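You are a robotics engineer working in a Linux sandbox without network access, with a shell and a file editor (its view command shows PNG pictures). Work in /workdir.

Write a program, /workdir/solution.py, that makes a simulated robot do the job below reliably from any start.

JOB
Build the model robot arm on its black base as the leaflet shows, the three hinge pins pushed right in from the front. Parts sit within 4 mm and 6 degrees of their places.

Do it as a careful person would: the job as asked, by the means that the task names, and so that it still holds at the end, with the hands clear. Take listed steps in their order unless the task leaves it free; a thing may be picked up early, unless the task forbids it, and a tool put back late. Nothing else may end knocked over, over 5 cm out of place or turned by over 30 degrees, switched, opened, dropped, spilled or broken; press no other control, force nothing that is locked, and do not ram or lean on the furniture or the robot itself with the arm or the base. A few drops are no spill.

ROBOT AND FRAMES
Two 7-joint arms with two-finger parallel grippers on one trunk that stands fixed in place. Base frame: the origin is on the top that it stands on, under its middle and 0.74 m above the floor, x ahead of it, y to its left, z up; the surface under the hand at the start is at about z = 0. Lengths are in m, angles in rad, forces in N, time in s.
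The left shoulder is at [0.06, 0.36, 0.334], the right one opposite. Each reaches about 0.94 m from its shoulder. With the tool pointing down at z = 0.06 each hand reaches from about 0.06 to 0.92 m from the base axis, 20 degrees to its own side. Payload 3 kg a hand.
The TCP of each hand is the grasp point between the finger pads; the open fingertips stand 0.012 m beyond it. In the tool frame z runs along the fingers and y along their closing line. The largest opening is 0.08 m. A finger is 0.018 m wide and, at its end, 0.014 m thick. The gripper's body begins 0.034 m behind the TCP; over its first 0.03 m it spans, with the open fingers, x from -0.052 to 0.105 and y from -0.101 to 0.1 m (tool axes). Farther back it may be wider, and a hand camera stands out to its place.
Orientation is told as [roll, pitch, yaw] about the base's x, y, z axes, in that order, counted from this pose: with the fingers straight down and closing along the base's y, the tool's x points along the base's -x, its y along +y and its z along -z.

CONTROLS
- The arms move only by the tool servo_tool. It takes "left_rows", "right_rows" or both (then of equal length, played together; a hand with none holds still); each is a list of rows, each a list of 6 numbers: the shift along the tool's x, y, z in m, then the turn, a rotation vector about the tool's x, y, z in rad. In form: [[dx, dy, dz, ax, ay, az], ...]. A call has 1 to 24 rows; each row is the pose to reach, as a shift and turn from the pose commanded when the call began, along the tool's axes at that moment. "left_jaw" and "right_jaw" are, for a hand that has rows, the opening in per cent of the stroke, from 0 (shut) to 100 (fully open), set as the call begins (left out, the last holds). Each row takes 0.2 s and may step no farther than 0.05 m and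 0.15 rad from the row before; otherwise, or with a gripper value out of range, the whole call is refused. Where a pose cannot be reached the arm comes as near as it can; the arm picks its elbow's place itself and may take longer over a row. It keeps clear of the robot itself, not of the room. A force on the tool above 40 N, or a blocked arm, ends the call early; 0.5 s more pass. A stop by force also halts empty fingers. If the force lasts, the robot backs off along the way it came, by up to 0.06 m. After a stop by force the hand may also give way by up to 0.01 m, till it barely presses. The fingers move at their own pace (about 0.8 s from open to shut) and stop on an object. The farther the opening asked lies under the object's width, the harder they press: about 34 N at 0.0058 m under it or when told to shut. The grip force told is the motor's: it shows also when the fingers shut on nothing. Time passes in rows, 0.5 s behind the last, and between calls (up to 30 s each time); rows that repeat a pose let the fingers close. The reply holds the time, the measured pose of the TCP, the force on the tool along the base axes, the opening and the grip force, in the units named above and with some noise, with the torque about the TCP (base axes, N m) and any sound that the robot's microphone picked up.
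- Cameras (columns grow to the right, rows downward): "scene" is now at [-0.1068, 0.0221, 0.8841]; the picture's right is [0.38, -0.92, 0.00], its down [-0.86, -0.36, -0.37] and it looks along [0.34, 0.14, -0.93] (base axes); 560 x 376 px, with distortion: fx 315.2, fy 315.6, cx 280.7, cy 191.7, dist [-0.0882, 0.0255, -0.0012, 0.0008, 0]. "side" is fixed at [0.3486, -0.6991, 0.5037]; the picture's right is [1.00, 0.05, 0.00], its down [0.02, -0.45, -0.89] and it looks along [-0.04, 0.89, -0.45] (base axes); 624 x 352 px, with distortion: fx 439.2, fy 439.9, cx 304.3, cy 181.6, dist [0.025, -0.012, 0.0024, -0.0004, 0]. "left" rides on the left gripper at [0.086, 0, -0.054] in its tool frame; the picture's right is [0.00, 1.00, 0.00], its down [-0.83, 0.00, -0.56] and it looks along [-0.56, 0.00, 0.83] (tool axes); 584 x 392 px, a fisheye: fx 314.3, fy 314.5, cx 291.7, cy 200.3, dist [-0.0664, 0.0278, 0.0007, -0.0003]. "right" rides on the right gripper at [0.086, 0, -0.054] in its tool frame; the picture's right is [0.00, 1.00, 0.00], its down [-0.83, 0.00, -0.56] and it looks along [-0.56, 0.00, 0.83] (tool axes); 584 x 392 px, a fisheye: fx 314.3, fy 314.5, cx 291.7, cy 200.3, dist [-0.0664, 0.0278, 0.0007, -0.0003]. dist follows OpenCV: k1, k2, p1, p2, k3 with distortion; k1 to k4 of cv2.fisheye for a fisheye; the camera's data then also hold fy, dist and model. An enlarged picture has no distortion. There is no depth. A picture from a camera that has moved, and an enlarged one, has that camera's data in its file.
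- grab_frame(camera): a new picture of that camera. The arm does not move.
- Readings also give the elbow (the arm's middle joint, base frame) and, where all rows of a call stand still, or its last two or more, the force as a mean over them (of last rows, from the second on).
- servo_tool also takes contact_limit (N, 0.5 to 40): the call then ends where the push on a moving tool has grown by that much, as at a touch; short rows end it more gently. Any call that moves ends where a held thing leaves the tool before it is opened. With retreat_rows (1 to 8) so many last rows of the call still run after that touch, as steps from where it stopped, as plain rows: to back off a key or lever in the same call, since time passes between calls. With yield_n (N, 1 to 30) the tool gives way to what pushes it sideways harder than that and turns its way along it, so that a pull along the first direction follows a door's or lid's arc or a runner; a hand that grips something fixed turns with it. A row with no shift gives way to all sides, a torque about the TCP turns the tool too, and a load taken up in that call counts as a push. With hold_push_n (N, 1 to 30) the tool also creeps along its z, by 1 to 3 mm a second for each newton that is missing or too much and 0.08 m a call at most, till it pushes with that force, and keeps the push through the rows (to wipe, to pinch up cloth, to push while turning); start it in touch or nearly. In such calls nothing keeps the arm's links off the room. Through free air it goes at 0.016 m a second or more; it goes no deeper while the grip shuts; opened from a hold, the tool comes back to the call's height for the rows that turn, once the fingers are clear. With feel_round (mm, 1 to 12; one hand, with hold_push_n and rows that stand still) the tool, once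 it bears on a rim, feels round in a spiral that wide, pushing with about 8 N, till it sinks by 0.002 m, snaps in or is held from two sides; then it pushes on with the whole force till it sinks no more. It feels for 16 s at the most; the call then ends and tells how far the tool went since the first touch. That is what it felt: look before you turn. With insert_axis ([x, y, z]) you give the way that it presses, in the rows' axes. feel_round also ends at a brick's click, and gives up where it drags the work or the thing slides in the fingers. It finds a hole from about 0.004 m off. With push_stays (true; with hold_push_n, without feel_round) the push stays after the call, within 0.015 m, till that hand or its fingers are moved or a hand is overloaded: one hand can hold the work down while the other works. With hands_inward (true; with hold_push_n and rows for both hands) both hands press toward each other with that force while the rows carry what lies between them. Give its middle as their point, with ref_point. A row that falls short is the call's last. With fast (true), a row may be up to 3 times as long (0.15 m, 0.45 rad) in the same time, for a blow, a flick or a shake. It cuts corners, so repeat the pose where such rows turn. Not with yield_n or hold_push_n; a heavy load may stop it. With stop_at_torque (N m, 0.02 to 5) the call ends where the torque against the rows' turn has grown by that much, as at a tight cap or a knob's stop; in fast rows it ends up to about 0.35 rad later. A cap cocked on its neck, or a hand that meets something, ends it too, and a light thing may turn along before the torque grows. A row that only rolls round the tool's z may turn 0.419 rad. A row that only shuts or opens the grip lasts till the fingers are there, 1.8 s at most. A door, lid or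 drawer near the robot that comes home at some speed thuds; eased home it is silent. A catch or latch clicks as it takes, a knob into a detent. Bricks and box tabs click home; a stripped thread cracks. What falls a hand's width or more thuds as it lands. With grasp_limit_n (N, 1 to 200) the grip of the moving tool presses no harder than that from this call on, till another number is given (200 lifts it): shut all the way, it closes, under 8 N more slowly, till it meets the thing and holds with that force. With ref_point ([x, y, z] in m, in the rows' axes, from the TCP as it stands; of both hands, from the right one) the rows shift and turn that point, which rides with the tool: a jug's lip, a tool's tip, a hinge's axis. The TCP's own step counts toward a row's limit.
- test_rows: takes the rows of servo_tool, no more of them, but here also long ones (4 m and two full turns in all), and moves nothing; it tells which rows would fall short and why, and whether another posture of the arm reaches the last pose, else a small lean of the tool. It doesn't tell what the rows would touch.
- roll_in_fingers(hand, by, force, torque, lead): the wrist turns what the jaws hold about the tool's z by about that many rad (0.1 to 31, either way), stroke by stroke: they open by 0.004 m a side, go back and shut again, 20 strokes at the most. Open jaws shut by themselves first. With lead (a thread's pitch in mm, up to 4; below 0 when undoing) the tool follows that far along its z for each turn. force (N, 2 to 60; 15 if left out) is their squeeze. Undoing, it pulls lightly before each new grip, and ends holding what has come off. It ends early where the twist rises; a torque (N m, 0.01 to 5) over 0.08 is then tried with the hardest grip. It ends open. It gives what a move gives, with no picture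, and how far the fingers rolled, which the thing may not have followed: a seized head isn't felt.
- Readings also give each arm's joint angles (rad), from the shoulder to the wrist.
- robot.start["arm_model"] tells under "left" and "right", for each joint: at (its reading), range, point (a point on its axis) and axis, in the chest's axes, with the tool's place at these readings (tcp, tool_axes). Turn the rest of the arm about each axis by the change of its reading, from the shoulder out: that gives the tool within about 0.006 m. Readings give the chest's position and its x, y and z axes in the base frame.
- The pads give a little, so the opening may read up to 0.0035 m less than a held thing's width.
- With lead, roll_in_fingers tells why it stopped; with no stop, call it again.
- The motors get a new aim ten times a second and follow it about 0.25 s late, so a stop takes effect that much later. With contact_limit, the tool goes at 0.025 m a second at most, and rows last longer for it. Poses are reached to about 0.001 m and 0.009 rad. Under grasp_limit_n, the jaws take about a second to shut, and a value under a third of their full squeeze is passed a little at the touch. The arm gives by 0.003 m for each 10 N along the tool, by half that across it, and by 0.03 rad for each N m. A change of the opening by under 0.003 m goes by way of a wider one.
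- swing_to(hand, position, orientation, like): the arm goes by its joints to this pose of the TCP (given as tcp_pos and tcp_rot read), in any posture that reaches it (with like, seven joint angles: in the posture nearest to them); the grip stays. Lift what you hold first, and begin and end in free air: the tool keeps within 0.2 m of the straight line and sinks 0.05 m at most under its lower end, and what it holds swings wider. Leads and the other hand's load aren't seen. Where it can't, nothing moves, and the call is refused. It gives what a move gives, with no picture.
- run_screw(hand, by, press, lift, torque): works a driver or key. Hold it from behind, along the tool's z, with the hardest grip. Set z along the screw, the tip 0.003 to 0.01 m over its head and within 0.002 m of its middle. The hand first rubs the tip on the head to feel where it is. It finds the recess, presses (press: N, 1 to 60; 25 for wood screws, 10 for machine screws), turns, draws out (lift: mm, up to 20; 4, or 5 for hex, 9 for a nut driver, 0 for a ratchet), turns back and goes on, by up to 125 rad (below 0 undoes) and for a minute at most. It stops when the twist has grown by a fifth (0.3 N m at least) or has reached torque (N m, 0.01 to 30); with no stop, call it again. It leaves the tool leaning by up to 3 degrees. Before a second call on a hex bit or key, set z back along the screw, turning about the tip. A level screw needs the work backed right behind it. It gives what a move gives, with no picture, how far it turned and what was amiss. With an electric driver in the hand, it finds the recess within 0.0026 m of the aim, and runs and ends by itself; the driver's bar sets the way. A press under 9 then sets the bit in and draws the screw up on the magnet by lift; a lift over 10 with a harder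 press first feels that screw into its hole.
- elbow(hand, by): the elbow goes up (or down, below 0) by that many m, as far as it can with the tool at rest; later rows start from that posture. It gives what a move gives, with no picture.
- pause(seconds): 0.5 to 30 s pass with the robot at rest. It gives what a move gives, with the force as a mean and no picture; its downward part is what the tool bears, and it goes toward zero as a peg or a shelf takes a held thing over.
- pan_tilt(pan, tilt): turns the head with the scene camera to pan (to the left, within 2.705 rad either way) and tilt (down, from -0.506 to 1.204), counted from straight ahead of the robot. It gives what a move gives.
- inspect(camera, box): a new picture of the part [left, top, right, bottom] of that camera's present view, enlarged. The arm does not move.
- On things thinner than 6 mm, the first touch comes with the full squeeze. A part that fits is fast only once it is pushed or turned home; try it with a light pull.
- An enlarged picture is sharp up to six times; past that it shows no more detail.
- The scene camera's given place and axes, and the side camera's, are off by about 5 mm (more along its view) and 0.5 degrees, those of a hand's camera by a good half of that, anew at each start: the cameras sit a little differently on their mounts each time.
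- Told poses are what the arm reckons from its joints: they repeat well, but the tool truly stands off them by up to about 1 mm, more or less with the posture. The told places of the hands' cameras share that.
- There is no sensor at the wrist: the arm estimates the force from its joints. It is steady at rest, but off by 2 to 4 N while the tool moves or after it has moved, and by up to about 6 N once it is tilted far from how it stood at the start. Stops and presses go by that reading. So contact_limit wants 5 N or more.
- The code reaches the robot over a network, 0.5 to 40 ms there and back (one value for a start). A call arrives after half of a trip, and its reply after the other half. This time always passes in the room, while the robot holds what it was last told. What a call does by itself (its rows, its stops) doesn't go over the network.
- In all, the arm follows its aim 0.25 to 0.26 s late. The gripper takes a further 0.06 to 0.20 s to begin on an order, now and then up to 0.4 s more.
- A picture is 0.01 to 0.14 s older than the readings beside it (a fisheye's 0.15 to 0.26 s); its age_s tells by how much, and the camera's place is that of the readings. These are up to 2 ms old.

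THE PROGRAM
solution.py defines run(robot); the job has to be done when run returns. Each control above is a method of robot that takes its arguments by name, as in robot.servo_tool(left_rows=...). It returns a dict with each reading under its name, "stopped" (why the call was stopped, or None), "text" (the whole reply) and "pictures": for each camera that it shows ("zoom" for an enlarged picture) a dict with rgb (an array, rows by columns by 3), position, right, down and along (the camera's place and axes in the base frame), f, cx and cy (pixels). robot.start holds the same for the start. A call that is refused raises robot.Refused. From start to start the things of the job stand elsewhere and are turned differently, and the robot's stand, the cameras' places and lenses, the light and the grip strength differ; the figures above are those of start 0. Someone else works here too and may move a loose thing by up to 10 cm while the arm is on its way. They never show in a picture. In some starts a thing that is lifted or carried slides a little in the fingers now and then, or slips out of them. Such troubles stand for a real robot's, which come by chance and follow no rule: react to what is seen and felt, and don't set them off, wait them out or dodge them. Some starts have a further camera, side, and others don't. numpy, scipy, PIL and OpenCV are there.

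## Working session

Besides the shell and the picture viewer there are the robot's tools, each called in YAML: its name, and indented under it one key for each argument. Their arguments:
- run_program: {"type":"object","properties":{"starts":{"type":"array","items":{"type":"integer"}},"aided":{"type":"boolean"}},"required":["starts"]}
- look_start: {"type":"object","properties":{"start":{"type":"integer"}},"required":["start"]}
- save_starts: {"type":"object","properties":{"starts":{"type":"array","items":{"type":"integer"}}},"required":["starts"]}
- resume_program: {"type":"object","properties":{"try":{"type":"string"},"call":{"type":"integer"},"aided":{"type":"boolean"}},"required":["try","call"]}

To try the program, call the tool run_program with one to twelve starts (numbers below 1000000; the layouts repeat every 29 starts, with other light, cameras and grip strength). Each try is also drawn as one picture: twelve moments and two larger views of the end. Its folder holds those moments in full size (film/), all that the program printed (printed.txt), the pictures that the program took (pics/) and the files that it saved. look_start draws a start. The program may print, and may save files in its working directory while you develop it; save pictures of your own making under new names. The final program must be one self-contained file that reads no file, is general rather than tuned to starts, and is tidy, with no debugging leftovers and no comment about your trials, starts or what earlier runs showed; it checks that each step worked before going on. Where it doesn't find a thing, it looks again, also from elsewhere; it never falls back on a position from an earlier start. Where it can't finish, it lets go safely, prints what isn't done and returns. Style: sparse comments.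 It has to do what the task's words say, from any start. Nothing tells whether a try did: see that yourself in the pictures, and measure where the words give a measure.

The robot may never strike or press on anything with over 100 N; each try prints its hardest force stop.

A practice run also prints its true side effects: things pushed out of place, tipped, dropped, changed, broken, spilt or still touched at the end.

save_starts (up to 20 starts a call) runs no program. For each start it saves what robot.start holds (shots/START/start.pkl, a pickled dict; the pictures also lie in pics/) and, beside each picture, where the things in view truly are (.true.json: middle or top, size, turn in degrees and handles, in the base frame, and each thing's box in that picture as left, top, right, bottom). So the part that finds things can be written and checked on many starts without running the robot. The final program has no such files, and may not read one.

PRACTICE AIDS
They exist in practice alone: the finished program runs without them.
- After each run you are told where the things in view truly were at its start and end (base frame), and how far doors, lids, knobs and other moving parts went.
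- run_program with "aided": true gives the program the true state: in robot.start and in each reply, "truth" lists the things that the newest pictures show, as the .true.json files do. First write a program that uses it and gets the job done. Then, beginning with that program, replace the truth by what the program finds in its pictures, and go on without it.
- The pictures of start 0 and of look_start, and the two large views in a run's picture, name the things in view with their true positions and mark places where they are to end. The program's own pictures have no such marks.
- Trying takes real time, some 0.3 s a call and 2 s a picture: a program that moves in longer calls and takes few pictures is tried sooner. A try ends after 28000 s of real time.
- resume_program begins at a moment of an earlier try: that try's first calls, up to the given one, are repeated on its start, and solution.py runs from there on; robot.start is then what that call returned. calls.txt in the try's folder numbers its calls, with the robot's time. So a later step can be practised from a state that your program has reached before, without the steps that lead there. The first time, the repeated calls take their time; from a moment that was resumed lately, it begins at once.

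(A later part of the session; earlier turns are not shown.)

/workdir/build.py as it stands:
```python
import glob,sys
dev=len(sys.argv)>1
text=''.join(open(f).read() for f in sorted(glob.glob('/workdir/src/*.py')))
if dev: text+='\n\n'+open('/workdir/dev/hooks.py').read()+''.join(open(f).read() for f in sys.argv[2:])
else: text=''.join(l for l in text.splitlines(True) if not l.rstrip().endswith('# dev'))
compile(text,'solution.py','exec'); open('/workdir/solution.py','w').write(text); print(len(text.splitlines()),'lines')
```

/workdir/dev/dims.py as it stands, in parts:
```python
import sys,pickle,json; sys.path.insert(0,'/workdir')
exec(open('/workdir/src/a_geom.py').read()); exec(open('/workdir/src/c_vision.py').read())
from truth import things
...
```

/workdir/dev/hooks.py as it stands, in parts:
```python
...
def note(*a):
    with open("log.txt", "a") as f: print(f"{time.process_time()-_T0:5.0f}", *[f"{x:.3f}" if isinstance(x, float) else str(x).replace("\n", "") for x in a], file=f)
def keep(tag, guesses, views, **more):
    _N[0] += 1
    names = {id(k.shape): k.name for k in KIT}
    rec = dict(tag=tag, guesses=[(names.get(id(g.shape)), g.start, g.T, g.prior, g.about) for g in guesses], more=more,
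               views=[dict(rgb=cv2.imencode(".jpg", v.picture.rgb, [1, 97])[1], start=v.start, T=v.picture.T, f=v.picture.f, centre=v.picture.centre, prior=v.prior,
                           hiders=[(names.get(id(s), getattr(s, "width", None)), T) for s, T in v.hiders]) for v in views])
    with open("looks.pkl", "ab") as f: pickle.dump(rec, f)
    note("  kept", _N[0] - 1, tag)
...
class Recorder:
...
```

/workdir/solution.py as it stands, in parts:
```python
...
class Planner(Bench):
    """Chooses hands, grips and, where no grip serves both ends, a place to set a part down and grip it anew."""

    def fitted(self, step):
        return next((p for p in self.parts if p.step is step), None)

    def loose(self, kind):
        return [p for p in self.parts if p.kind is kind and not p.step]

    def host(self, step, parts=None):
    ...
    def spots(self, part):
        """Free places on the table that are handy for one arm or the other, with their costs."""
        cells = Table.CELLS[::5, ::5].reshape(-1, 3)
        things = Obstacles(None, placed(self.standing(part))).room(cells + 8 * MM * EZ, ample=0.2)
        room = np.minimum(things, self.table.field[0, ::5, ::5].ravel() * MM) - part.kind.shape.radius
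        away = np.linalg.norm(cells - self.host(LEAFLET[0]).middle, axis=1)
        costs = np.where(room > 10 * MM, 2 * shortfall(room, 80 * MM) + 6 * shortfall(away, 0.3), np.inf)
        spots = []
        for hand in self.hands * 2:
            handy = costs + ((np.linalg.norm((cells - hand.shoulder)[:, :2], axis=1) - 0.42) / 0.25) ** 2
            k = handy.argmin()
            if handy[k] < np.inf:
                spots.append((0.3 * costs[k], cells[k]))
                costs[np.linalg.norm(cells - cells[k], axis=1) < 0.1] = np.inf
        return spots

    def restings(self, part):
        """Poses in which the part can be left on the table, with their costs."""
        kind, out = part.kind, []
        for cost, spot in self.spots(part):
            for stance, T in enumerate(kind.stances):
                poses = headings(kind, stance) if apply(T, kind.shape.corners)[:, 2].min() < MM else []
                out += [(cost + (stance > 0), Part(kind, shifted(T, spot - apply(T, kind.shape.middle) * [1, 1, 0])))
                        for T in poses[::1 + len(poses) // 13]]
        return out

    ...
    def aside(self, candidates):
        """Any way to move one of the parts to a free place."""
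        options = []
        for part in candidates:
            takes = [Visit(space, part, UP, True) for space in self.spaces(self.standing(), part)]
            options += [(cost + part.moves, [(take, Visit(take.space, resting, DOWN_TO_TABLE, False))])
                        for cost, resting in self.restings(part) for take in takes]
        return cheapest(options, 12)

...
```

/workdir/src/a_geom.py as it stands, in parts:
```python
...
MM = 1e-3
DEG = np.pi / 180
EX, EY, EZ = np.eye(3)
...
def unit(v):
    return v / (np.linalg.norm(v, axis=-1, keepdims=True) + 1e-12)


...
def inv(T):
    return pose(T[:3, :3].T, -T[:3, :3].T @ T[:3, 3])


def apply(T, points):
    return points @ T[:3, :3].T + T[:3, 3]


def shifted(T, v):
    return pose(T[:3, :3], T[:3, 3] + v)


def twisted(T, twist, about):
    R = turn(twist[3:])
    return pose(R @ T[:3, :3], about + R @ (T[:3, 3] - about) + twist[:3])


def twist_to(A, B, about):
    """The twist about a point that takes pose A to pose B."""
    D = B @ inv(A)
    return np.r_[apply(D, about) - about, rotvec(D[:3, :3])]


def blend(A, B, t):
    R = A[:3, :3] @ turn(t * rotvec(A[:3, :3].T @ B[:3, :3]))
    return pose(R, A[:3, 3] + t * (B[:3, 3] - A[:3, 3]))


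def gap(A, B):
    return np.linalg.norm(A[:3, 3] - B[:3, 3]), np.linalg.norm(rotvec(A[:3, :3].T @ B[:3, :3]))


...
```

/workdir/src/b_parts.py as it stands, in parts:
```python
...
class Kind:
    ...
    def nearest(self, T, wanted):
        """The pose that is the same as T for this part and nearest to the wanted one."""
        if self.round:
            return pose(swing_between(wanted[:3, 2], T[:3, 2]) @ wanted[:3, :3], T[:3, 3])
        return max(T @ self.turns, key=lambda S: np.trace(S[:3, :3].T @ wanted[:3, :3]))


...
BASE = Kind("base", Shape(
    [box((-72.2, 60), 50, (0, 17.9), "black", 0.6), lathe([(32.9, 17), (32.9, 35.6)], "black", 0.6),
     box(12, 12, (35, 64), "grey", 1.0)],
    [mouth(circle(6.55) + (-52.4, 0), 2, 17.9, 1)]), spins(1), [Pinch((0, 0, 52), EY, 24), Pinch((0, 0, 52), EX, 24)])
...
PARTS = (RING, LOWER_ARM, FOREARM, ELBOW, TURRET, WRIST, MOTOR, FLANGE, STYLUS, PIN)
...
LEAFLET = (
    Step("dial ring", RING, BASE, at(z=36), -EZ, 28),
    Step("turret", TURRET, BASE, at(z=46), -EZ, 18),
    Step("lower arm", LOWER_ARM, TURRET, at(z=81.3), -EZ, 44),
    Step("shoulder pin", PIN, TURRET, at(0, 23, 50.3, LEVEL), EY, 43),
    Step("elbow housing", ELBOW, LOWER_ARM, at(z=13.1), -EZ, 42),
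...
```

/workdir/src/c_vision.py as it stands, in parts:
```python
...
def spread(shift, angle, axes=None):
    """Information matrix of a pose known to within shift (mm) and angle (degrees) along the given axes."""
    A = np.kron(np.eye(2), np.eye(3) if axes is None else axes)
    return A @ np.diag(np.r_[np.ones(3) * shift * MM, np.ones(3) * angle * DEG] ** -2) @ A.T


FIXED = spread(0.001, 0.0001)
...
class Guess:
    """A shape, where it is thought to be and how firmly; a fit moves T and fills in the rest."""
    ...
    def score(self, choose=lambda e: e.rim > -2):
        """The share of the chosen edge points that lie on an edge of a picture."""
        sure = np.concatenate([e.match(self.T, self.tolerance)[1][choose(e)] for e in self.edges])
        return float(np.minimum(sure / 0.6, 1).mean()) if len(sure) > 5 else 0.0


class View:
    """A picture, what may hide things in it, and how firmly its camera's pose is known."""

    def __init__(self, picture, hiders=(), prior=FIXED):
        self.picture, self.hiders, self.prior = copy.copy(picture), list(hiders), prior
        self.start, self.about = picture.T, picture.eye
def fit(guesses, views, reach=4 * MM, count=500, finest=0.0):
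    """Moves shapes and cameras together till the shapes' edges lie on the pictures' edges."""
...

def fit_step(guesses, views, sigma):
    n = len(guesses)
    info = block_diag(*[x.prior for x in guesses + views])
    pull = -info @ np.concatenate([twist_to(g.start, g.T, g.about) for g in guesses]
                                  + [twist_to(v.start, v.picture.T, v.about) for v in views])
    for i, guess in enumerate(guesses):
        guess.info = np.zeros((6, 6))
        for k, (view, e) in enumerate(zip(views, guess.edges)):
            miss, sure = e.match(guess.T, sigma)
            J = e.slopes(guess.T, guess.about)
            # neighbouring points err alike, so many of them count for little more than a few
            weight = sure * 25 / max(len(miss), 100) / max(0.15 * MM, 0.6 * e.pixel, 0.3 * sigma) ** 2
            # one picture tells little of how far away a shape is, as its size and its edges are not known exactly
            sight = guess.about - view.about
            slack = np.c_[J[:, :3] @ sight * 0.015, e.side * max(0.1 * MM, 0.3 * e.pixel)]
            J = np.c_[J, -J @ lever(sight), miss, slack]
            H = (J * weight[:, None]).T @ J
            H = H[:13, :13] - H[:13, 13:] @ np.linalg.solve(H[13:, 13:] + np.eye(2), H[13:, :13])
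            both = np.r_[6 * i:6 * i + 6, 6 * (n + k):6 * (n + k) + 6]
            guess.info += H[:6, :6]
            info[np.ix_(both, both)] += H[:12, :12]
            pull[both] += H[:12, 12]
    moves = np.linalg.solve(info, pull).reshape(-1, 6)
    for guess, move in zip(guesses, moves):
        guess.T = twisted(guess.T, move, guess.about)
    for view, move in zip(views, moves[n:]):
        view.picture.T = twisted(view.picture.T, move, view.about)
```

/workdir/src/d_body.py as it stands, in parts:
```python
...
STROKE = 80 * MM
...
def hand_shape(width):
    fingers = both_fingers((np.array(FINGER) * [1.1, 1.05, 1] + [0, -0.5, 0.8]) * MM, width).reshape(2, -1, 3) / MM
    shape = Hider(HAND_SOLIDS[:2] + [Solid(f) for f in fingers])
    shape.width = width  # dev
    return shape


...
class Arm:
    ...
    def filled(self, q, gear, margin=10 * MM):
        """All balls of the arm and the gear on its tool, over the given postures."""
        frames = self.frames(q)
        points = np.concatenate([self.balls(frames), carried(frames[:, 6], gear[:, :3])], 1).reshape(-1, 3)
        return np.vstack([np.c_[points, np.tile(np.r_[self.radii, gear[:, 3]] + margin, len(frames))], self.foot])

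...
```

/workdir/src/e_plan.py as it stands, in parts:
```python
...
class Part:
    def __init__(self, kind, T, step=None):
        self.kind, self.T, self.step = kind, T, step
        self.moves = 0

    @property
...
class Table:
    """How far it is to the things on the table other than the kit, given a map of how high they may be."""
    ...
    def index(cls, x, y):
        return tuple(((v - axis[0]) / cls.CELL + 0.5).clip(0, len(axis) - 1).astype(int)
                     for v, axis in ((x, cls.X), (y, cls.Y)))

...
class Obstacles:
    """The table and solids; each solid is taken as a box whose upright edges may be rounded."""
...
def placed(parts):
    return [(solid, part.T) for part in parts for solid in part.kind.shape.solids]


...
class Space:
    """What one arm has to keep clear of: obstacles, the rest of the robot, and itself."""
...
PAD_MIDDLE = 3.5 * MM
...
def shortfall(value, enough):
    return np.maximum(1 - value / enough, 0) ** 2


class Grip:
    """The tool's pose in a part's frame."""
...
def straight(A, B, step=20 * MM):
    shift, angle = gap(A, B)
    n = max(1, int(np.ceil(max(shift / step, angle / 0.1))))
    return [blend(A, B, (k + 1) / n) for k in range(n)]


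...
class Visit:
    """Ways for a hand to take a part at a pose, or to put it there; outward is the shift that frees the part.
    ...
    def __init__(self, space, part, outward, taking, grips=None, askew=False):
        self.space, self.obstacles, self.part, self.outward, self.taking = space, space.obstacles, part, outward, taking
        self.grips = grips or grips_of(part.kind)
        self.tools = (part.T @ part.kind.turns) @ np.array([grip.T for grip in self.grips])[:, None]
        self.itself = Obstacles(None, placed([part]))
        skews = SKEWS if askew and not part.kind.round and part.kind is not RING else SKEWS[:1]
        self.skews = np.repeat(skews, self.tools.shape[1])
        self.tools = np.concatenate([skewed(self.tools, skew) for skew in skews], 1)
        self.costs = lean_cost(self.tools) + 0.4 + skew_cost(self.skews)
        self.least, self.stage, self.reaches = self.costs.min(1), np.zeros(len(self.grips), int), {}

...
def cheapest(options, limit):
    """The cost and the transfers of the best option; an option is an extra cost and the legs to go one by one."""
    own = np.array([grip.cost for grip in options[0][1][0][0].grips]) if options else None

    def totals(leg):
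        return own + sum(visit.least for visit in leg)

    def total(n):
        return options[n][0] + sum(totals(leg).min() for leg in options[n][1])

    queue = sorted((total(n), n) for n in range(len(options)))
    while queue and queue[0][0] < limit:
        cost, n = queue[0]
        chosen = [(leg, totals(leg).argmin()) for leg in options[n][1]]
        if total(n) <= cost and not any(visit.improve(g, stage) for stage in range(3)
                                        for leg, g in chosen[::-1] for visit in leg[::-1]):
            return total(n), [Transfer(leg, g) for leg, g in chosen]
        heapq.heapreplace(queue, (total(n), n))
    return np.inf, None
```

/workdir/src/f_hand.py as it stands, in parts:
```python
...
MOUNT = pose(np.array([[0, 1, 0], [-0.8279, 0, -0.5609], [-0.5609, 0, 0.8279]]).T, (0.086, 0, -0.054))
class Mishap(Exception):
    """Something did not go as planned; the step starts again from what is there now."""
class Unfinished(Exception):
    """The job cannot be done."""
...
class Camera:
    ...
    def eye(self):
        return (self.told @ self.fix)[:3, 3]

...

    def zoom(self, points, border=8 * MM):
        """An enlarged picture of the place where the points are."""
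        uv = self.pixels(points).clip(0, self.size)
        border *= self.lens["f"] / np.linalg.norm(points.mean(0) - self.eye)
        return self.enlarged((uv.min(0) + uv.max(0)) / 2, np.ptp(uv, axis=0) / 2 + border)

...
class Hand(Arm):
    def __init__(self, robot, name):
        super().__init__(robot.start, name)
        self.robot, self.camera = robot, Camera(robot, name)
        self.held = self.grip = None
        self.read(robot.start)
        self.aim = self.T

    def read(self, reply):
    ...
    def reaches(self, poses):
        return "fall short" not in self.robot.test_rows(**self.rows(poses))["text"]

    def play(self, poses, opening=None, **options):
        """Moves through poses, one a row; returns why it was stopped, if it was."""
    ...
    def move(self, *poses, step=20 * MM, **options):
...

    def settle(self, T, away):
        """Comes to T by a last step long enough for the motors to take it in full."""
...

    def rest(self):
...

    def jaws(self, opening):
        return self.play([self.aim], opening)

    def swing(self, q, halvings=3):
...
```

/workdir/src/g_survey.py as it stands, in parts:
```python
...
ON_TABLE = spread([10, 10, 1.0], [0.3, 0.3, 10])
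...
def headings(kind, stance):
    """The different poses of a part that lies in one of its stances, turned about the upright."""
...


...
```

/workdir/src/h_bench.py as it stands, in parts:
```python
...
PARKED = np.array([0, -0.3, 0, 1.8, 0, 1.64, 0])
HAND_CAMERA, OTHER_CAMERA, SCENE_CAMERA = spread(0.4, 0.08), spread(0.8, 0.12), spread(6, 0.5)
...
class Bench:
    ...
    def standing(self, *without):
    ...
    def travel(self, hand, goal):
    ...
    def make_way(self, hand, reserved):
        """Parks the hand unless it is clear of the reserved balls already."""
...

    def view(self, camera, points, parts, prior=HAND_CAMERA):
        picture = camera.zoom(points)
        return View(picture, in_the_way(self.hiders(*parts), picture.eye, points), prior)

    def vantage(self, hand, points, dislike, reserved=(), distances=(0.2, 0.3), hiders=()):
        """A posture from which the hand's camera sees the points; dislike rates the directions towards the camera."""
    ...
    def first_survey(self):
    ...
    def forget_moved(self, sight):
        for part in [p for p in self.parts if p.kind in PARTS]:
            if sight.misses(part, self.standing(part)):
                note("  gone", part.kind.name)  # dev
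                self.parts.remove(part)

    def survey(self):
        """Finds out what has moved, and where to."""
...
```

View /workdir/start0/pics/000_scene.png

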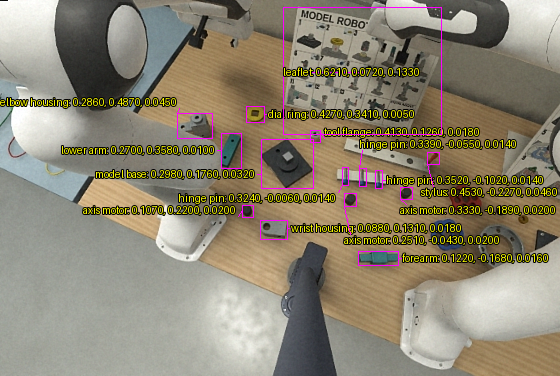

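```bash
cd /workdir; python - <<'EOF'
import re
def sub(path, a, b, n=1):
    s=open(path).read(); assert s.count(a)>=1, (path,a); open(path,'w').write(s.replace(a,b) if n==0 else s.replace(a,b,n))
# per-leg grip costs
sub('src/e_plan.py','''    own = np.array([grip.cost for grip in options[0][1][0][0].grips]) if options else None

    def totals(leg):
        return own + sum(visit.least for visit in leg)
''','''
    def totals(leg):
        return leg[0].own + sum(visit.least for visit in leg)
''')
sub('src/e_plan.py','''        self.tools = (part.T @ part.kind.turns)''','''        self.own = np.array([grip.cost for grip in self.grips])
        self.tools = (part.T @ part.kind.turns)''')
sub('src/e_plan.py','''        self.moves = 0
''','''        self.moves, self.due, self.examined = 0, None, len(kind.twins) == 1
''')
sub('src/c_vision.py','''        return float(np.minimum(sure / 0.6, 1).mean()) if len(sure) > 5 else 0.0
''','''        return float(np.minimum(sure / 0.6, 1).mean()) if len(sure) > 5 else 0.0

    def support(self):
        return (self.score() - 0.6) * self.seen

    def refuted(self, least=0.6):
        return self.seen > 30 and self.score() < least
''')
sub('src/c_vision.py','''def fit_step(guesses''','''def best_fit(shape, starts, prior, views, hiders=(), about=None):
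    """The fit that the views bear out best among those from several starts; the first one is the likeliest."""
    views = [View(view.picture, view.hiders + list(hiders)) for view in views]
    guesses = [fit([Guess(shape, T, prior, about)], views, 5 * MM, 300) for T in starts]
    best = max(guesses, key=Guess.support)
    note("    starts", [(round(g.score(), 2), g.seen) for g in guesses[:1] + [best]], guesses.index(best))  # dev
    return best if best.support() > guesses[0].support() + 0.03 * guesses[0].seen + 3 else guesses[0]


def fit_step(guesses''')
sub('src/f_hand.py','''        self.held = self.grip = None
''','''        self.held = self.grip = None
        self.opening, self.way_out = STROKE, []
''')
sub('src/f_hand.py','''    def jaws(self, opening):
        return self.play([self.aim], opening)
''','''    def open(self, opening):
        self.held, self.opening = None, opening
        self.play([self.aim], opening)

    def shut(self, part, grip):
        self.play([self.aim], 0.0)
        self.held, self.grip = part, grip
        if not self.holds:
            raise Mishap(f"the {part.kind.name} is not in the grip")

    @property
    def holds(self):
        return self.held is not None and -5 * MM < self.width - self.grip.width < 4 * MM

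    def back_out(self):
        """Returns to free air from a tight place."""
        poses, self.way_out = self.way_out, []
        if poses:
            self.move(*poses, step=10 * MM)
''')
sub('src/h_bench.py','''        for part in [p for p in self.parts if p.kind in PARTS]:''','''        for part in [p for p in self.standing() if p.kind in PARTS and not p.step]:''')
EOF
cat > src/i_planner.py <<'EOF'


# ---------------------------------------------------------------- what to do next

UP, DOWN_TO_TABLE = 40 * MM * EZ, 25 * MM * EZ
DETOUR = 1.5


class Planner(Bench):
    """Chooses hands, grips and, where no grip serves both ends, a place to set a part down and grip it anew."""

    def fitted(self, step):
        return next((p for p in self.parts if p.step is step), None)

    def undone(self):
        return [step for step in LEAFLET if not self.fitted(step)]

    def loose(self, kind):
        return [p for p in self.parts if p.kind is kind and not p.step]

    def host(self, step, parts=None):
        return next(p for p in parts or self.parts if p.kind is step.host and (p.step or p.kind is BASE))

    def goal(self, step, parts=None):
        return self.host(step, parts).T @ step.place

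    def way(self, step, parts=None):
        return self.host(step, parts).T[:3, :3] @ step.way

    def ahead(self, due):
        """The parts as they will stand when a step is due."""
        parts, n = self.standing(), LEAFLET.index(due)
        for step in LEAFLET[:n]:
            if not self.fitted(step):
                parts.append(Part(step.kind, self.goal(step, parts), step))
        return [p for p in parts if p.step or p.kind not in PARTS or any(p.kind is s.kind for s in LEAFLET[n:])]

    def spaces(self, parts, without):
        obstacles = Obstacles(self.table, placed([p for p in parts if p is not without]))
        return [Space(hand, obstacles, self.other(hand).column) for hand in self.hands]

    def beginnings(self, part, parts, askew=False):
        """How a leg can begin: an arm's space, the visit that takes the part unless it is held, and the grips."""
        spaces = self.spaces(parts, part)
        return ([(space, (), [space.arm.grip]) for space in spaces if space.arm.held is part]
                or [(space, (Visit(space, part, UP, True, askew=askew),), None) for space in spaces])

    def fitting(self, space, step, parts, grips=None):
        outward = -self.way(step, parts) * (step.depth + 6 * MM)
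        return Visit(space, Part(step.kind, self.goal(step, parts), step), outward, False, grips)

    def spots(self, part):
        """Free places on the table that are handy for one arm or the other, with their costs."""
        cells = Table.CELLS[::5, ::5].reshape(-1, 3)
        things = Obstacles(None, placed(self.standing(part))).room(cells + 8 * MM * EZ, ample=0.2)
        room = np.minimum(things, self.table.field[0, ::5, ::5].ravel() * MM) - part.kind.shape.radius
        away = np.linalg.norm(cells - self.host(LEAFLET[0]).middle, axis=1)
        costs = np.where(room > 10 * MM, 2 * shortfall(room, 80 * MM) + 6 * shortfall(away, 0.3), np.inf)
        spots = []
        for hand in self.hands * 2:
            handy = costs + ((np.linalg.norm((cells - hand.shoulder)[:, :2], axis=1) - 0.42) / 0.25) ** 2
            k = handy.argmin()
            if handy[k] < np.inf:
                spots.append((0.3 * costs[k], cells[k]))
                costs[np.linalg.norm(cells - cells[k], axis=1) < 0.1] = np.inf
        return spots

    def restings(self, part):
        """Poses in which the part can be left on the table, with their costs."""
        kind, out = part.kind, []
        for cost, spot in self.spots(part):
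            for stance, T in enumerate(kind.stances):
                poses = headings(kind, stance) if apply(T, kind.shape.corners)[:, 2].min() < MM else []
                out += [(cost + (stance > 0), Part(kind, shifted(T, spot - apply(T, kind.shape.middle) * [1, 1, 0])))
                        for T in poses[::1 + len(poses) // 13]]
        return out

    def direct(self, step, candidates, limit):
        parts = self.ahead(step)
        return cheapest([(0, [take + (self.fitting(space, step, parts, grips),)])
                         for part in candidates for space, take, grips in self.beginnings(part, parts)], limit)

    def detour(self, step, candidates, limit):
        """Sets a part down now where it can be gripped well when the step is due."""
        parts, options = self.ahead(step), []
        for part in candidates:
            beginnings = self.beginnings(part, self.standing(), True)
            fits = [self.fitting(space, step, parts) for space in self.spaces(parts, part)]
            for cost, resting in self.restings(part):
                firsts = [take + (Visit(space, resting, DOWN_TO_TABLE, False, grips),) for space, take, grips in beginnings]
                seconds = [(Visit(put.space, resting, UP, True), put) for put in fits]
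                options += [(cost + DETOUR * (1 + part.moves), legs) for legs in itertools.product(firsts, seconds)]
        return cheapest(options, limit)

    def aside(self, candidates):
        """Any way to move one of the parts to a free place."""
        options = []
        for part in candidates:
            beginnings = self.beginnings(part, self.standing(), True)
            options += [(cost + part.moves, [take + (Visit(space, resting, DOWN_TO_TABLE, False, grips),)])
                        for cost, resting in self.restings(part) for space, take, grips in beginnings]
        return cheapest(options, 14)

    def chain(self, step, candidates):
        cost, transfers = self.direct(step, candidates, 9)
        note("  direct", step.title, cost)  # dev
        if cost > 3:
            transfers = self.detour(step, candidates, min(cost, 16))[1] or transfers
        return transfers

    def plan(self):
        step, held = self.undone()[0], [hand.held for hand in self.hands if hand.held]
        transfers = self.chain(step, held or self.loose(step.kind))
        return transfers and transfers[0]
EOF
cat > src/j_handler.py <<'EOF'


# ---------------------------------------------------------------- taking, fitting and checking parts

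SLIDES = [(x, z, angle) for angle in (0, -9, 9, -18, 18, -28, 28) for x, z in ((0, 0), (0, 7), (7, 0), (-7, 0), (0, -7))]
OFFSETS = np.array([(0, 0), (0, 0), (1, 0), (-1, 0), (0, 1), (0, -1)]) * 1.2 * MM
HOVER = 5 * MM
ON_MODEL = spread(1.5, 1.5)


def apart(A, B, shift, angle):
    return any(np.greater(gap(A, B), (shift * MM, angle * DEG)))


def marks(*parts):
    return np.vstack([apply(p.T, p.kind.shape.points[p.kind.shape.luck < 0.02]) for p in parts])


class Handler(Planner):
    def approach(self, hand, reach):
        """Brings the hand to the start of a reach with the other arm out of the way; gives the room it will need."""
        reserved = hand.filled(np.vstack([reach.trail[::3], reach.trail[-1]]), hand.gear)
        self.make_way(self.other(hand), reserved)
        self.travel(hand, reach.trail[0])
        hand.rest()
        if not hand.reaches([*reach.before, reach.T, *reach.after]):
            raise Mishap(f"the {hand.name} arm cannot follow its path")
        return reserved

    def lose(self, part):
        self.parts.remove(part)
        raise Mishap(f"the {part.kind.name} is not where it should be")

    def spot(self, hand, part, reach):
        view = self.view(hand.camera, part.corners, [part], FIXED)
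        guess = fit([Guess(part.kind.shape, part.T, ON_MODEL if part.step else ON_TABLE)], [view], reach)
        note("  spot", guess.score(), guess.seen, twist_to(part.T, guess.T, part.middle) * 1e3)  # dev
        keep("pick", [guess], [view], hand=hand.T)  # dev
        if guess.refuted():
            self.refuted.append(part)
            self.lose(part)
        part.T = guess.T

    def examine(self, part):
        """Looks at a part from the side to tell its ends and faces apart."""
        side = unit(np.cross(part.T[:3, 0], EZ))

        def dislike(ways):
            return 6 * (abs(ways @ side) - 0.7) ** 2 + 6 * (ways[:, 2] - 0.7) ** 2

        hiders = [(p.kind.shape, p.T) for p in self.standing(part)]
        _, q, hand = min(((*self.vantage(hand, marks(part), dislike, hiders=hiders), hand) for hand in self.hands),
                         key=lambda option: option[0])
        if q is not None:
            self.travel(hand, q)
            hand.rest()
            self.spot(hand, part, 8 * MM)
            view = self.view(hand.camera, part.corners, [part], FIXED)
            guesses = [fit([Guess(part.kind.shape, part.T @ twin, ON_TABLE)], [view], 4 * MM, 1500) for twin in part.kind.twins]
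            note("  twins", [(round(g.score(), 2), round(g.score(lambda e: e.rim >= 0), 2)) for g in guesses])  # dev
            keep("twins", [max(guesses, key=Guess.support)], [view], hand=hand.T)  # dev
            part.T = max(guesses, key=lambda guess: guess.score() + guess.score(lambda e: e.rim >= 0)).T
        part.examined = True

    def grasp(self, transfer):
        """Closes the fingers on the part; gives how far it was off the plan, or None if that calls for a new one."""
        hand, reach, part, planned = transfer.hand, transfer.take, transfer.part, transfer.part.T
        hand.open(reach.opening)
        self.approach(hand, reach)
        self.spot(hand, part, 8 * MM)
        if apart(part.T, planned, 4, 5):
            return None
        hand.way_out = [part.T @ inv(planned) @ reach.before[0]]
        hand.move(*hand.way_out)
        near = blend(reach.before[0], reach.T, 0.35)
        hand.move(part.T @ inv(planned) @ near, step=8 * MM)
        hand.rest()
        self.spot(hand, part, 4 * MM)
        change = part.T @ inv(planned)
        hand.settle(change @ near, unit(reach.before[0] - reach.T)[:3, 3] * 0 + unit((reach.before[0] - reach.T)[:3, 3]))
        hand.move(change @ reach.T, step=4 * MM, contact_limit=10)
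        hand.shut(part, Grip(transfer.grip.T, transfer.grip.width, transfer.grip.cost))
        return change

    def pick(self, transfer):
        change = self.grasp(transfer)
        if change is not None:
            transfer.hand.way_out = [change @ T for T in transfer.take.after]
            transfer.hand.back_out()
        return change is not None

    def watch(self, hand, step, reach, reserved):
        """Brings the other hand's camera to where it sees best what this hand's camera cannot; gives the cameras."""
        host, way, other = self.host(step), self.way(step), self.other(hand)
        tool = shifted(reach.T, -way * (step.depth + HOVER))
        hovering = Part(step.kind, tool @ inv(hand.grip.T))
        first = unit((tool @ MOUNT)[:3, 3] - hovering.middle)
        hiders = [(p.kind.shape, p.T) for p in self.standing(host)] + [(hand_shape(hand.grip.width), tool)]
        cost, q = self.vantage(other, marks(hovering, host), lambda ways: 2 * (ways @ first) ** 2 + 2 * (ways @ way + 0.35) ** 2,
                               [reserved], (0.22, 0.32), hiders)
        note("  vantage", cost)  # dev
        if q is None:
            return [hand.camera]
        self.travel(other, q)
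        other.rest()
        return [hand.camera, other.camera]

    def align(self, hand, cameras, host=None, thorough=False):
        """Measures how the held part sits in the fingers, and where it is against its host."""
        part, hosts = hand.held, [host] if host else []
        if not hand.holds:
            raise Mishap(f"the {part.kind.name} has left the fingers")
        points = np.vstack([p.corners for p in [part] + hosts])
        views = [self.view(camera, points, [part] + hosts, HAND_CAMERA if camera is hand.camera else OTHER_CAMERA,
                           16 * MM if thorough else 8 * MM) for camera in cameras]
        axes, pads = hand.T[:3, :3], apply(hand.T, PAD_MIDDLE * EZ)
        in_fingers = spread([2, 0.5, 2], [0.7, 3, 0.7], axes)
        start = part.T
        for search in (True,) if thorough else (False, True):
            if search:
                starts = [twisted(part.T, np.r_[axes @ (x, 0, z) * MM, axes[:, 1] * angle * DEG], pads) for x, z, angle in SLIDES]
                start = best_fit(part.kind.shape, starts, in_fingers, views, [(p.kind.shape, p.T) for p in hosts], pads).T
            guesses = [Guess(part.kind.shape, start, in_fingers, pads)]
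            guesses += [Guess(p.kind.shape, p.T, spread([1.5, 1.5, 1], 1)) for p in hosts]
            fit(guesses, views, 6 * MM if thorough else 3.5 * MM)
            if not guesses[0].refuted(0.72):
                break
        note("  align", [(round(g.score(), 2), g.seen) for g in guesses], "held", np.kron(np.eye(2), axes.T) @ twist_to(part.T, guesses[0].T, pads) * 1e3, "host", host and twist_to(host.T, guesses[1].T, host.middle) * 1e3)  # dev
        keep("align " + part.kind.name, guesses, views, hand=hand.T)  # dev
        if any(guess.refuted(0.5) for guess in guesses):
            raise Mishap(f"the {part.kind.name} or its seat does not look as it should")
        for p, guess in zip([part] + hosts, guesses):
            p.T = guess.T
        hand.grip = Grip(inv(part.T) @ hand.T, hand.grip.width, hand.grip.cost)

    def seat_pose(self, hand, step, short):
        """The tool's pose that has the held part that far short of its place."""
        return shifted(step.kind.nearest(self.goal(step), hand.held.T) @ hand.grip.T, -short * self.way(step))

    def short(self, part, step):
        return (self.goal(step)[:3, 3] - part.T[:3, 3]) @ self.way(step)

    def push_home(self, hand, step, cameras, offset=0.0):
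        """Slides the held part in, by stages where the model could be pushed over; tells whether it got home."""
        part, way = hand.held, self.way(step)
        stage, stalls = 16 * MM if abs(way[2]) < 0.5 else np.inf, 0
        while stalls < 2:
            before = self.short(part, step)
            left = before - stage if before > stage + 3 * MM else -1.5 * MM
            end = shifted(hand.aim, (before - left) * way)
            stopped = hand.play(straight(hand.aim, end, 2.5 * MM), contact_limit=5 if stage < np.inf else 5 + 2 * stalls)
            if not stopped or stage < np.inf or self.short(part, step) < 2.5 * MM:
                hand.rest()
                self.align(hand, cameras, self.host(step))
            now = self.short(part, step)
            note("  short", now * 1e3, "push", hand.force @ way, "rel", twist_to(step.place, step.kind.nearest(inv(self.host(step).T) @ part.T, step.place), step.place[:3, 3]) * 1e3)  # dev
            if now < (1.0 + 1.5 * stalls) * MM:
                return True
            stalls += now > max(before - 3 * MM, left + 2 * MM) or now > left + 3 * MM and not stopped
        return self.short(part, step) < 2.5 * MM

    def seat(self, hand, step, cameras):
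        """Lines the held part up before its seat and slides it in, a little to each side if it will not go."""
        host, start = self.host(step), hand.aim
        across = host.T[:3, :3] @ np.eye(3)[abs(step.way) < 0.5].T
        for offset in OFFSETS:
            for _ in range(3):
                hand.settle(self.seat_pose(hand, step, step.depth + HOVER), -self.way(step))
                hand.way_out = [hand.aim, start]
                self.align(hand, cameras, host)
                if not apart(hand.aim, self.seat_pose(hand, step, step.depth + HOVER), 1.0, 0.8):
                    break
            hand.settle(shifted(self.seat_pose(hand, step, step.depth + 2 * MM), across @ offset), -self.way(step))
            if self.push_home(hand, step, cameras):
                return
            hand.move(shifted(hand.aim, (self.short(hand.held, step) - step.depth - HOVER) * self.way(step)), step=4 * MM)
        raise Mishap(f"the {step.title} does not go in")

    def release(self, hand, reach, way_out):
        hand.way_out = [hand.aim @ inv(reach.T) @ T for T in way_out]
        hand.open(reach.opening)
        hand.back_out()

    def insert(self, transfer):
        hand, reach, step = transfer.hand, transfer.put, transfer.goal.step
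        cameras = self.watch(hand, step, reach, self.approach(hand, reach))
        self.align(hand, cameras, self.host(step), True)
        if apart(hand.grip.T, transfer.grip.T, 3.5, 4):
            return
        self.seat(hand, step, cameras)
        hand.held.step = step
        self.release(hand, reach, reach.after)
        self.check([step], cameras)

    def set_down(self, transfer):
        hand, reach, part = transfer.hand, transfer.put, transfer.hand.held
        self.approach(hand, reach)
        self.align(hand, [hand.camera], thorough=True)
        if apart(hand.grip.T, transfer.grip.T, 3.5, 4):
            return
        T = part.kind.nearest(transfer.goal.T, part.T) @ hand.grip.T
        hand.way_out = [shifted(T, DOWN_TO_TABLE), hand.aim]
        hand.move(hand.way_out[0])
        hand.settle(shifted(T, 6 * MM * EZ), EZ)
        for _ in range(3):
            height = hand.T[2, 3] - T[2, 3]
            if height > MM:
                hand.play(straight(hand.aim, shifted(T, -1.5 * MM * EZ), 1.5 * MM), contact_limit=5)
        part.T, part.moves = shifted(part.T, (T - hand.T)[2, 3] * EZ), part.moves + 1
        part.T = part.kind.nearest(transfer.goal.T, part.T)
        self.release(hand, reach, reach.after)

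    def check(self, steps, cameras):
        """Measures fitted parts against their hosts; those that are gone count as not fitted."""
        parts = list(dict.fromkeys(p for step in steps for p in (self.host(step), self.fitted(step))))
        points = np.vstack([p.corners for p in parts])
        views = [self.view(camera, points, parts, OTHER_CAMERA) for camera in cameras]
        guesses = [Guess(p.kind.shape, p.T, spread(1, 1)) for p in parts]
        fit(guesses, views, 4 * MM)
        for p, guess in zip(parts, guesses):
            p.T = guess.T
        for step in steps:
            part = self.fitted(step)
            home = step.kind.nearest(self.goal(step), part.T)
            starts = [part.T] + [shifted(home, -self.way(step) * s) for s in np.arange(0, step.depth, 6 * MM)]
            guess = best_fit(step.kind.shape, starts, ON_MODEL, views, [(p.kind.shape, p.T) for p in parts if p is not part])
            part.T = guess.T
            note("  check", step.title, guess.score(), guess.seen, "rel", twist_to(step.place, step.kind.nearest(inv(self.host(step).T) @ part.T, step.place), step.place[:3, 3]) * 1e3)  # dev
            if guess.refuted(0.45):
                self.lose(part)
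        keep("after " + steps[-1].title, guesses, views)  # dev
EOF
cat > src/k_job.py <<'EOF'


# ---------------------------------------------------------------- the job

class Job(Handler):
    def advance(self):
        for part in self.standing():
            if not part.examined:
                self.examine(part)
        transfer = self.plan()
        if not transfer:
            raise Unfinished(f"no way to fit the {self.undone()[0].title}")
        note("STEP", self.undone()[0].title, transfer.part.kind.name, transfer.hand.name, "fit" if transfer.goal.step else "aside", transfer.take.T[:3, 2], transfer.put.T[:3, 2], "skew", transfer.take.skew)  # dev
        if transfer.hand.held or self.pick(transfer):
            (self.insert if transfer.goal.step else self.set_down)(transfer)

    def recover(self):
        for hand in self.hands:
            hand.rest()
            if not hand.holds:
                if hand.held:
                    self.parts.remove(hand.held)
                hand.open(hand.opening)
            hand.back_out()
        if not any(hand.held for hand in self.hands):
            self.survey()

    def build(self):
        self.first_survey()
        mishaps = 0
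        while self.undone() and mishaps < 6:
            try:
                self.advance()
            except Mishap as mishap:
                note("MISHAP", mishap)  # dev
                mishaps += 1
                self.recover()
        for hand in self.hands:
            self.travel(hand, PARKED)


def run(robot):
    robot = Recorder(robot)  # dev
    Job(robot).build()
EOF
python - <<'EOF'
def sub(path, a, b):
    s=open(path).read(); assert s.count(a)==1, (path,a); open(path,'w').write(s.replace(a,b))
sub('/workdir/src/h_bench.py','''    def view(self, camera, points, parts, prior=HAND_CAMERA):
        picture = camera.zoom(points)''','''    def view(self, camera, points, parts, prior=HAND_CAMERA, border=8 * MM):
        picture = camera.zoom(points, border)''')
sub('/workdir/src/f_hand.py','def zoom(self, points, border=8 * MM):','def zoom(self, points, border):')
sub('/workdir/src/j_handler.py','unit(reach.before[0] - reach.T)[:3, 3] * 0 + unit(','unit(')
EOF
python build.py dev; export OMP_NUM_THREADS=1 OPENBLAS_NUM_THREADS=1; python dev/sim.py 0 1 2
```

```text
2289 lines
 0 0.29,0.17,-122  0.9 1.5 2.9 2.2 0.4 2.9 1.1 0.2 0.1 0.8 -0.1 1.1 -0.1 -0.3 10s
 1 0.32,-0.01,-173  0.1 0.0 1.9 1.3 -0.1 2.6 2.0 0.1 0.7 -0.0 1.1 1.7 0.5 -0.2 7s
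 2 0.38,0.20,  -9  0.2 -0.0 1.1 1.7 1.3 2.4 1.3 -0.2 1.0 0.7 2.1 1.3 -0.2 -0.4 5s
```

run_program:
  starts: [1,2]
  aided: true

```text
start 1: the program ran to its end; ended at 748 s after 738 calls; force stops 0; side effects: arm elbow is still touched; picture: runs/026_start1/film.png
truly, at the start (base frame, m): model base middle [0.326, -0.006, 0.032], turned -173.0 degrees; dial ring middle [0.301, 0.305, 0.005], turned -148.0 degrees; turret middle [0.165, 0.175, 0.035], turned -134.0 degrees; lower arm middle [0.366, 0.145, 0.01], turned -57.0 degrees; elbow housing middle [0.407, 0.265, 0.045], turned 140.0 degrees; forearm middle [0.158, 0.042, 0.016], turned 73.0 degrees; wrist housing middle [0.22, -0.312, 0.018], turned -133.0 degrees; hinge pin middle [0.298, -0.141, 0.014], turned -86.0 degrees; hinge pin middle [0.302, -0.192, 0.014], turned -85.0 degrees; hinge pin middle [0.305, -0.241, 0.014], turned -86.0 degrees; axis motor middle [0.268, 0.104, 0.02], turned 132.0 degrees; axis motor middle [0.493, -0.428, 0.02], turned -30.0 degrees; axis motor middle [0.256, -0.406, 0.02], turned -72.0 degrees; tool flange middle [0.401, -0.116, 0.018], turned 141.0 degrees; stylus middle [0.425, -0.423, 0.046], turned -82.0 degrees; leaflet middle [0.605, -0.114, 0.133], turned -101.0 degrees
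truly, at the end (base frame, m): model base middle [0.326, -0.006, 0.032], turned -173.0 degrees; dial ring middle [0.319, -0.006, 0.041], turned 7.0 degrees; turret middle [0.319, -0.007, 0.081], turned 7.0 degrees; lower arm middle [0.319, -0.006, 0.127], turned -173.0 degrees; elbow housing middle [0.488, 0.36, 0.538], turned 0.0 degrees; forearm middle [0.158, 0.042, 0.016], turned 73.0 degrees; wrist housing middle [0.22, -0.312, 0.018], turned -133.0 degrees; hinge pin middle [0.319, -0.001, 0.095], turned -174.0 degrees; hinge pin middle [0.301, -0.191, 0.014], turned -85.0 degrees; hinge pin middle [0.305, -0.24, 0.014], turned -85.0 degrees; axis motor middle [0.268, 0.104, 0.02], turned 132.0 degrees; axis motor middle [0.493, -0.428, 0.02], turned -30.0 degrees; axis motor middle [0.256, -0.406, 0.02], turned -72.0 degrees; tool flange middle [0.401, -0.116, 0.018], turned 141.0 degrees; stylus middle [0.425, -0.423, 0.046], turned -82.0 degrees

start 2: the program ran to its end; ended at 475 s after 376 calls; force stops 0; side effects: arm motor is still touched; picture: runs/026_start2/film.png
truly, at the start (base frame, m): model base middle [0.377, 0.2, 0.032], turned -9.0 degrees; dial ring middle [0.251, 0.047, 0.005], turned -83.0 degrees; turret middle [0.217, 0.311, 0.035], turned 74.0 degrees; lower arm middle [0.389, 0.319, 0.01], turned -95.0 degrees; elbow housing middle [0.26, 0.471, 0.045], turned 141.0 degrees; forearm middle [0.194, 0.169, 0.016], turned 104.0 degrees; wrist housing middle [0.148, -0.211, 0.018], turned -62.0 degrees; hinge pin middle [0.216, -0.028, 0.014], turned -95.0 degrees; hinge pin middle [0.212, -0.079, 0.014], turned -95.0 degrees; hinge pin middle [0.208, -0.128, 0.014], turned -95.0 degrees; axis motor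 middle [0.432, 0.098, 0.02], turned 70.0 degrees; axis motor middle [0.095, 0.053, 0.02], turned 126.0 degrees; axis motor middle [0.501, -0.215, 0.02], turned 9.0 degrees; tool flange middle [0.281, -0.173, 0.018], turned -72.0 degrees; stylus middle [0.403, -0.24, 0.046], turned -94.0 degrees; leaflet middle [0.622, 0.109, 0.133], turned -83.0 degrees
truly, at the end (base frame, m): model base middle [0.377, 0.2, 0.032], turned -9.0 degrees; dial ring middle [0.383, 0.199, 0.041], turned -100.0 degrees; turret middle [0.383, 0.199, 0.081], turned -9.0 degrees; lower arm middle [0.383, 0.199, 0.127], turned 171.0 degrees; elbow housing middle [0.36, 0.202, 0.185], turned -10.0 degrees; forearm middle [0.194, 0.169, 0.016], turned 104.0 degrees; wrist housing middle [0.148, -0.211, 0.018], turned -62.0 degrees; hinge pin middle [0.217, -0.028, 0.014], turned -95.0 degrees; hinge pin middle [0.382, 0.194, 0.157], turned -10.0 degrees; hinge pin middle [0.383, 0.204, 0.095], turned 170.0 degrees; axis motor middle [0.504, -0.361, 0.547], turned 16.0 degrees; axis motor middle [0.095, 0.053, 0.02], turned 126.0 degrees; axis motor middle [0.501, -0.215, 0.02], turned 9.0 degrees; tool flange middle [0.281, -0.173, 0.018], turned -72.0 degrees; stylus middle [0.403, -0.24, 0.046], turned -94.0 degrees
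```

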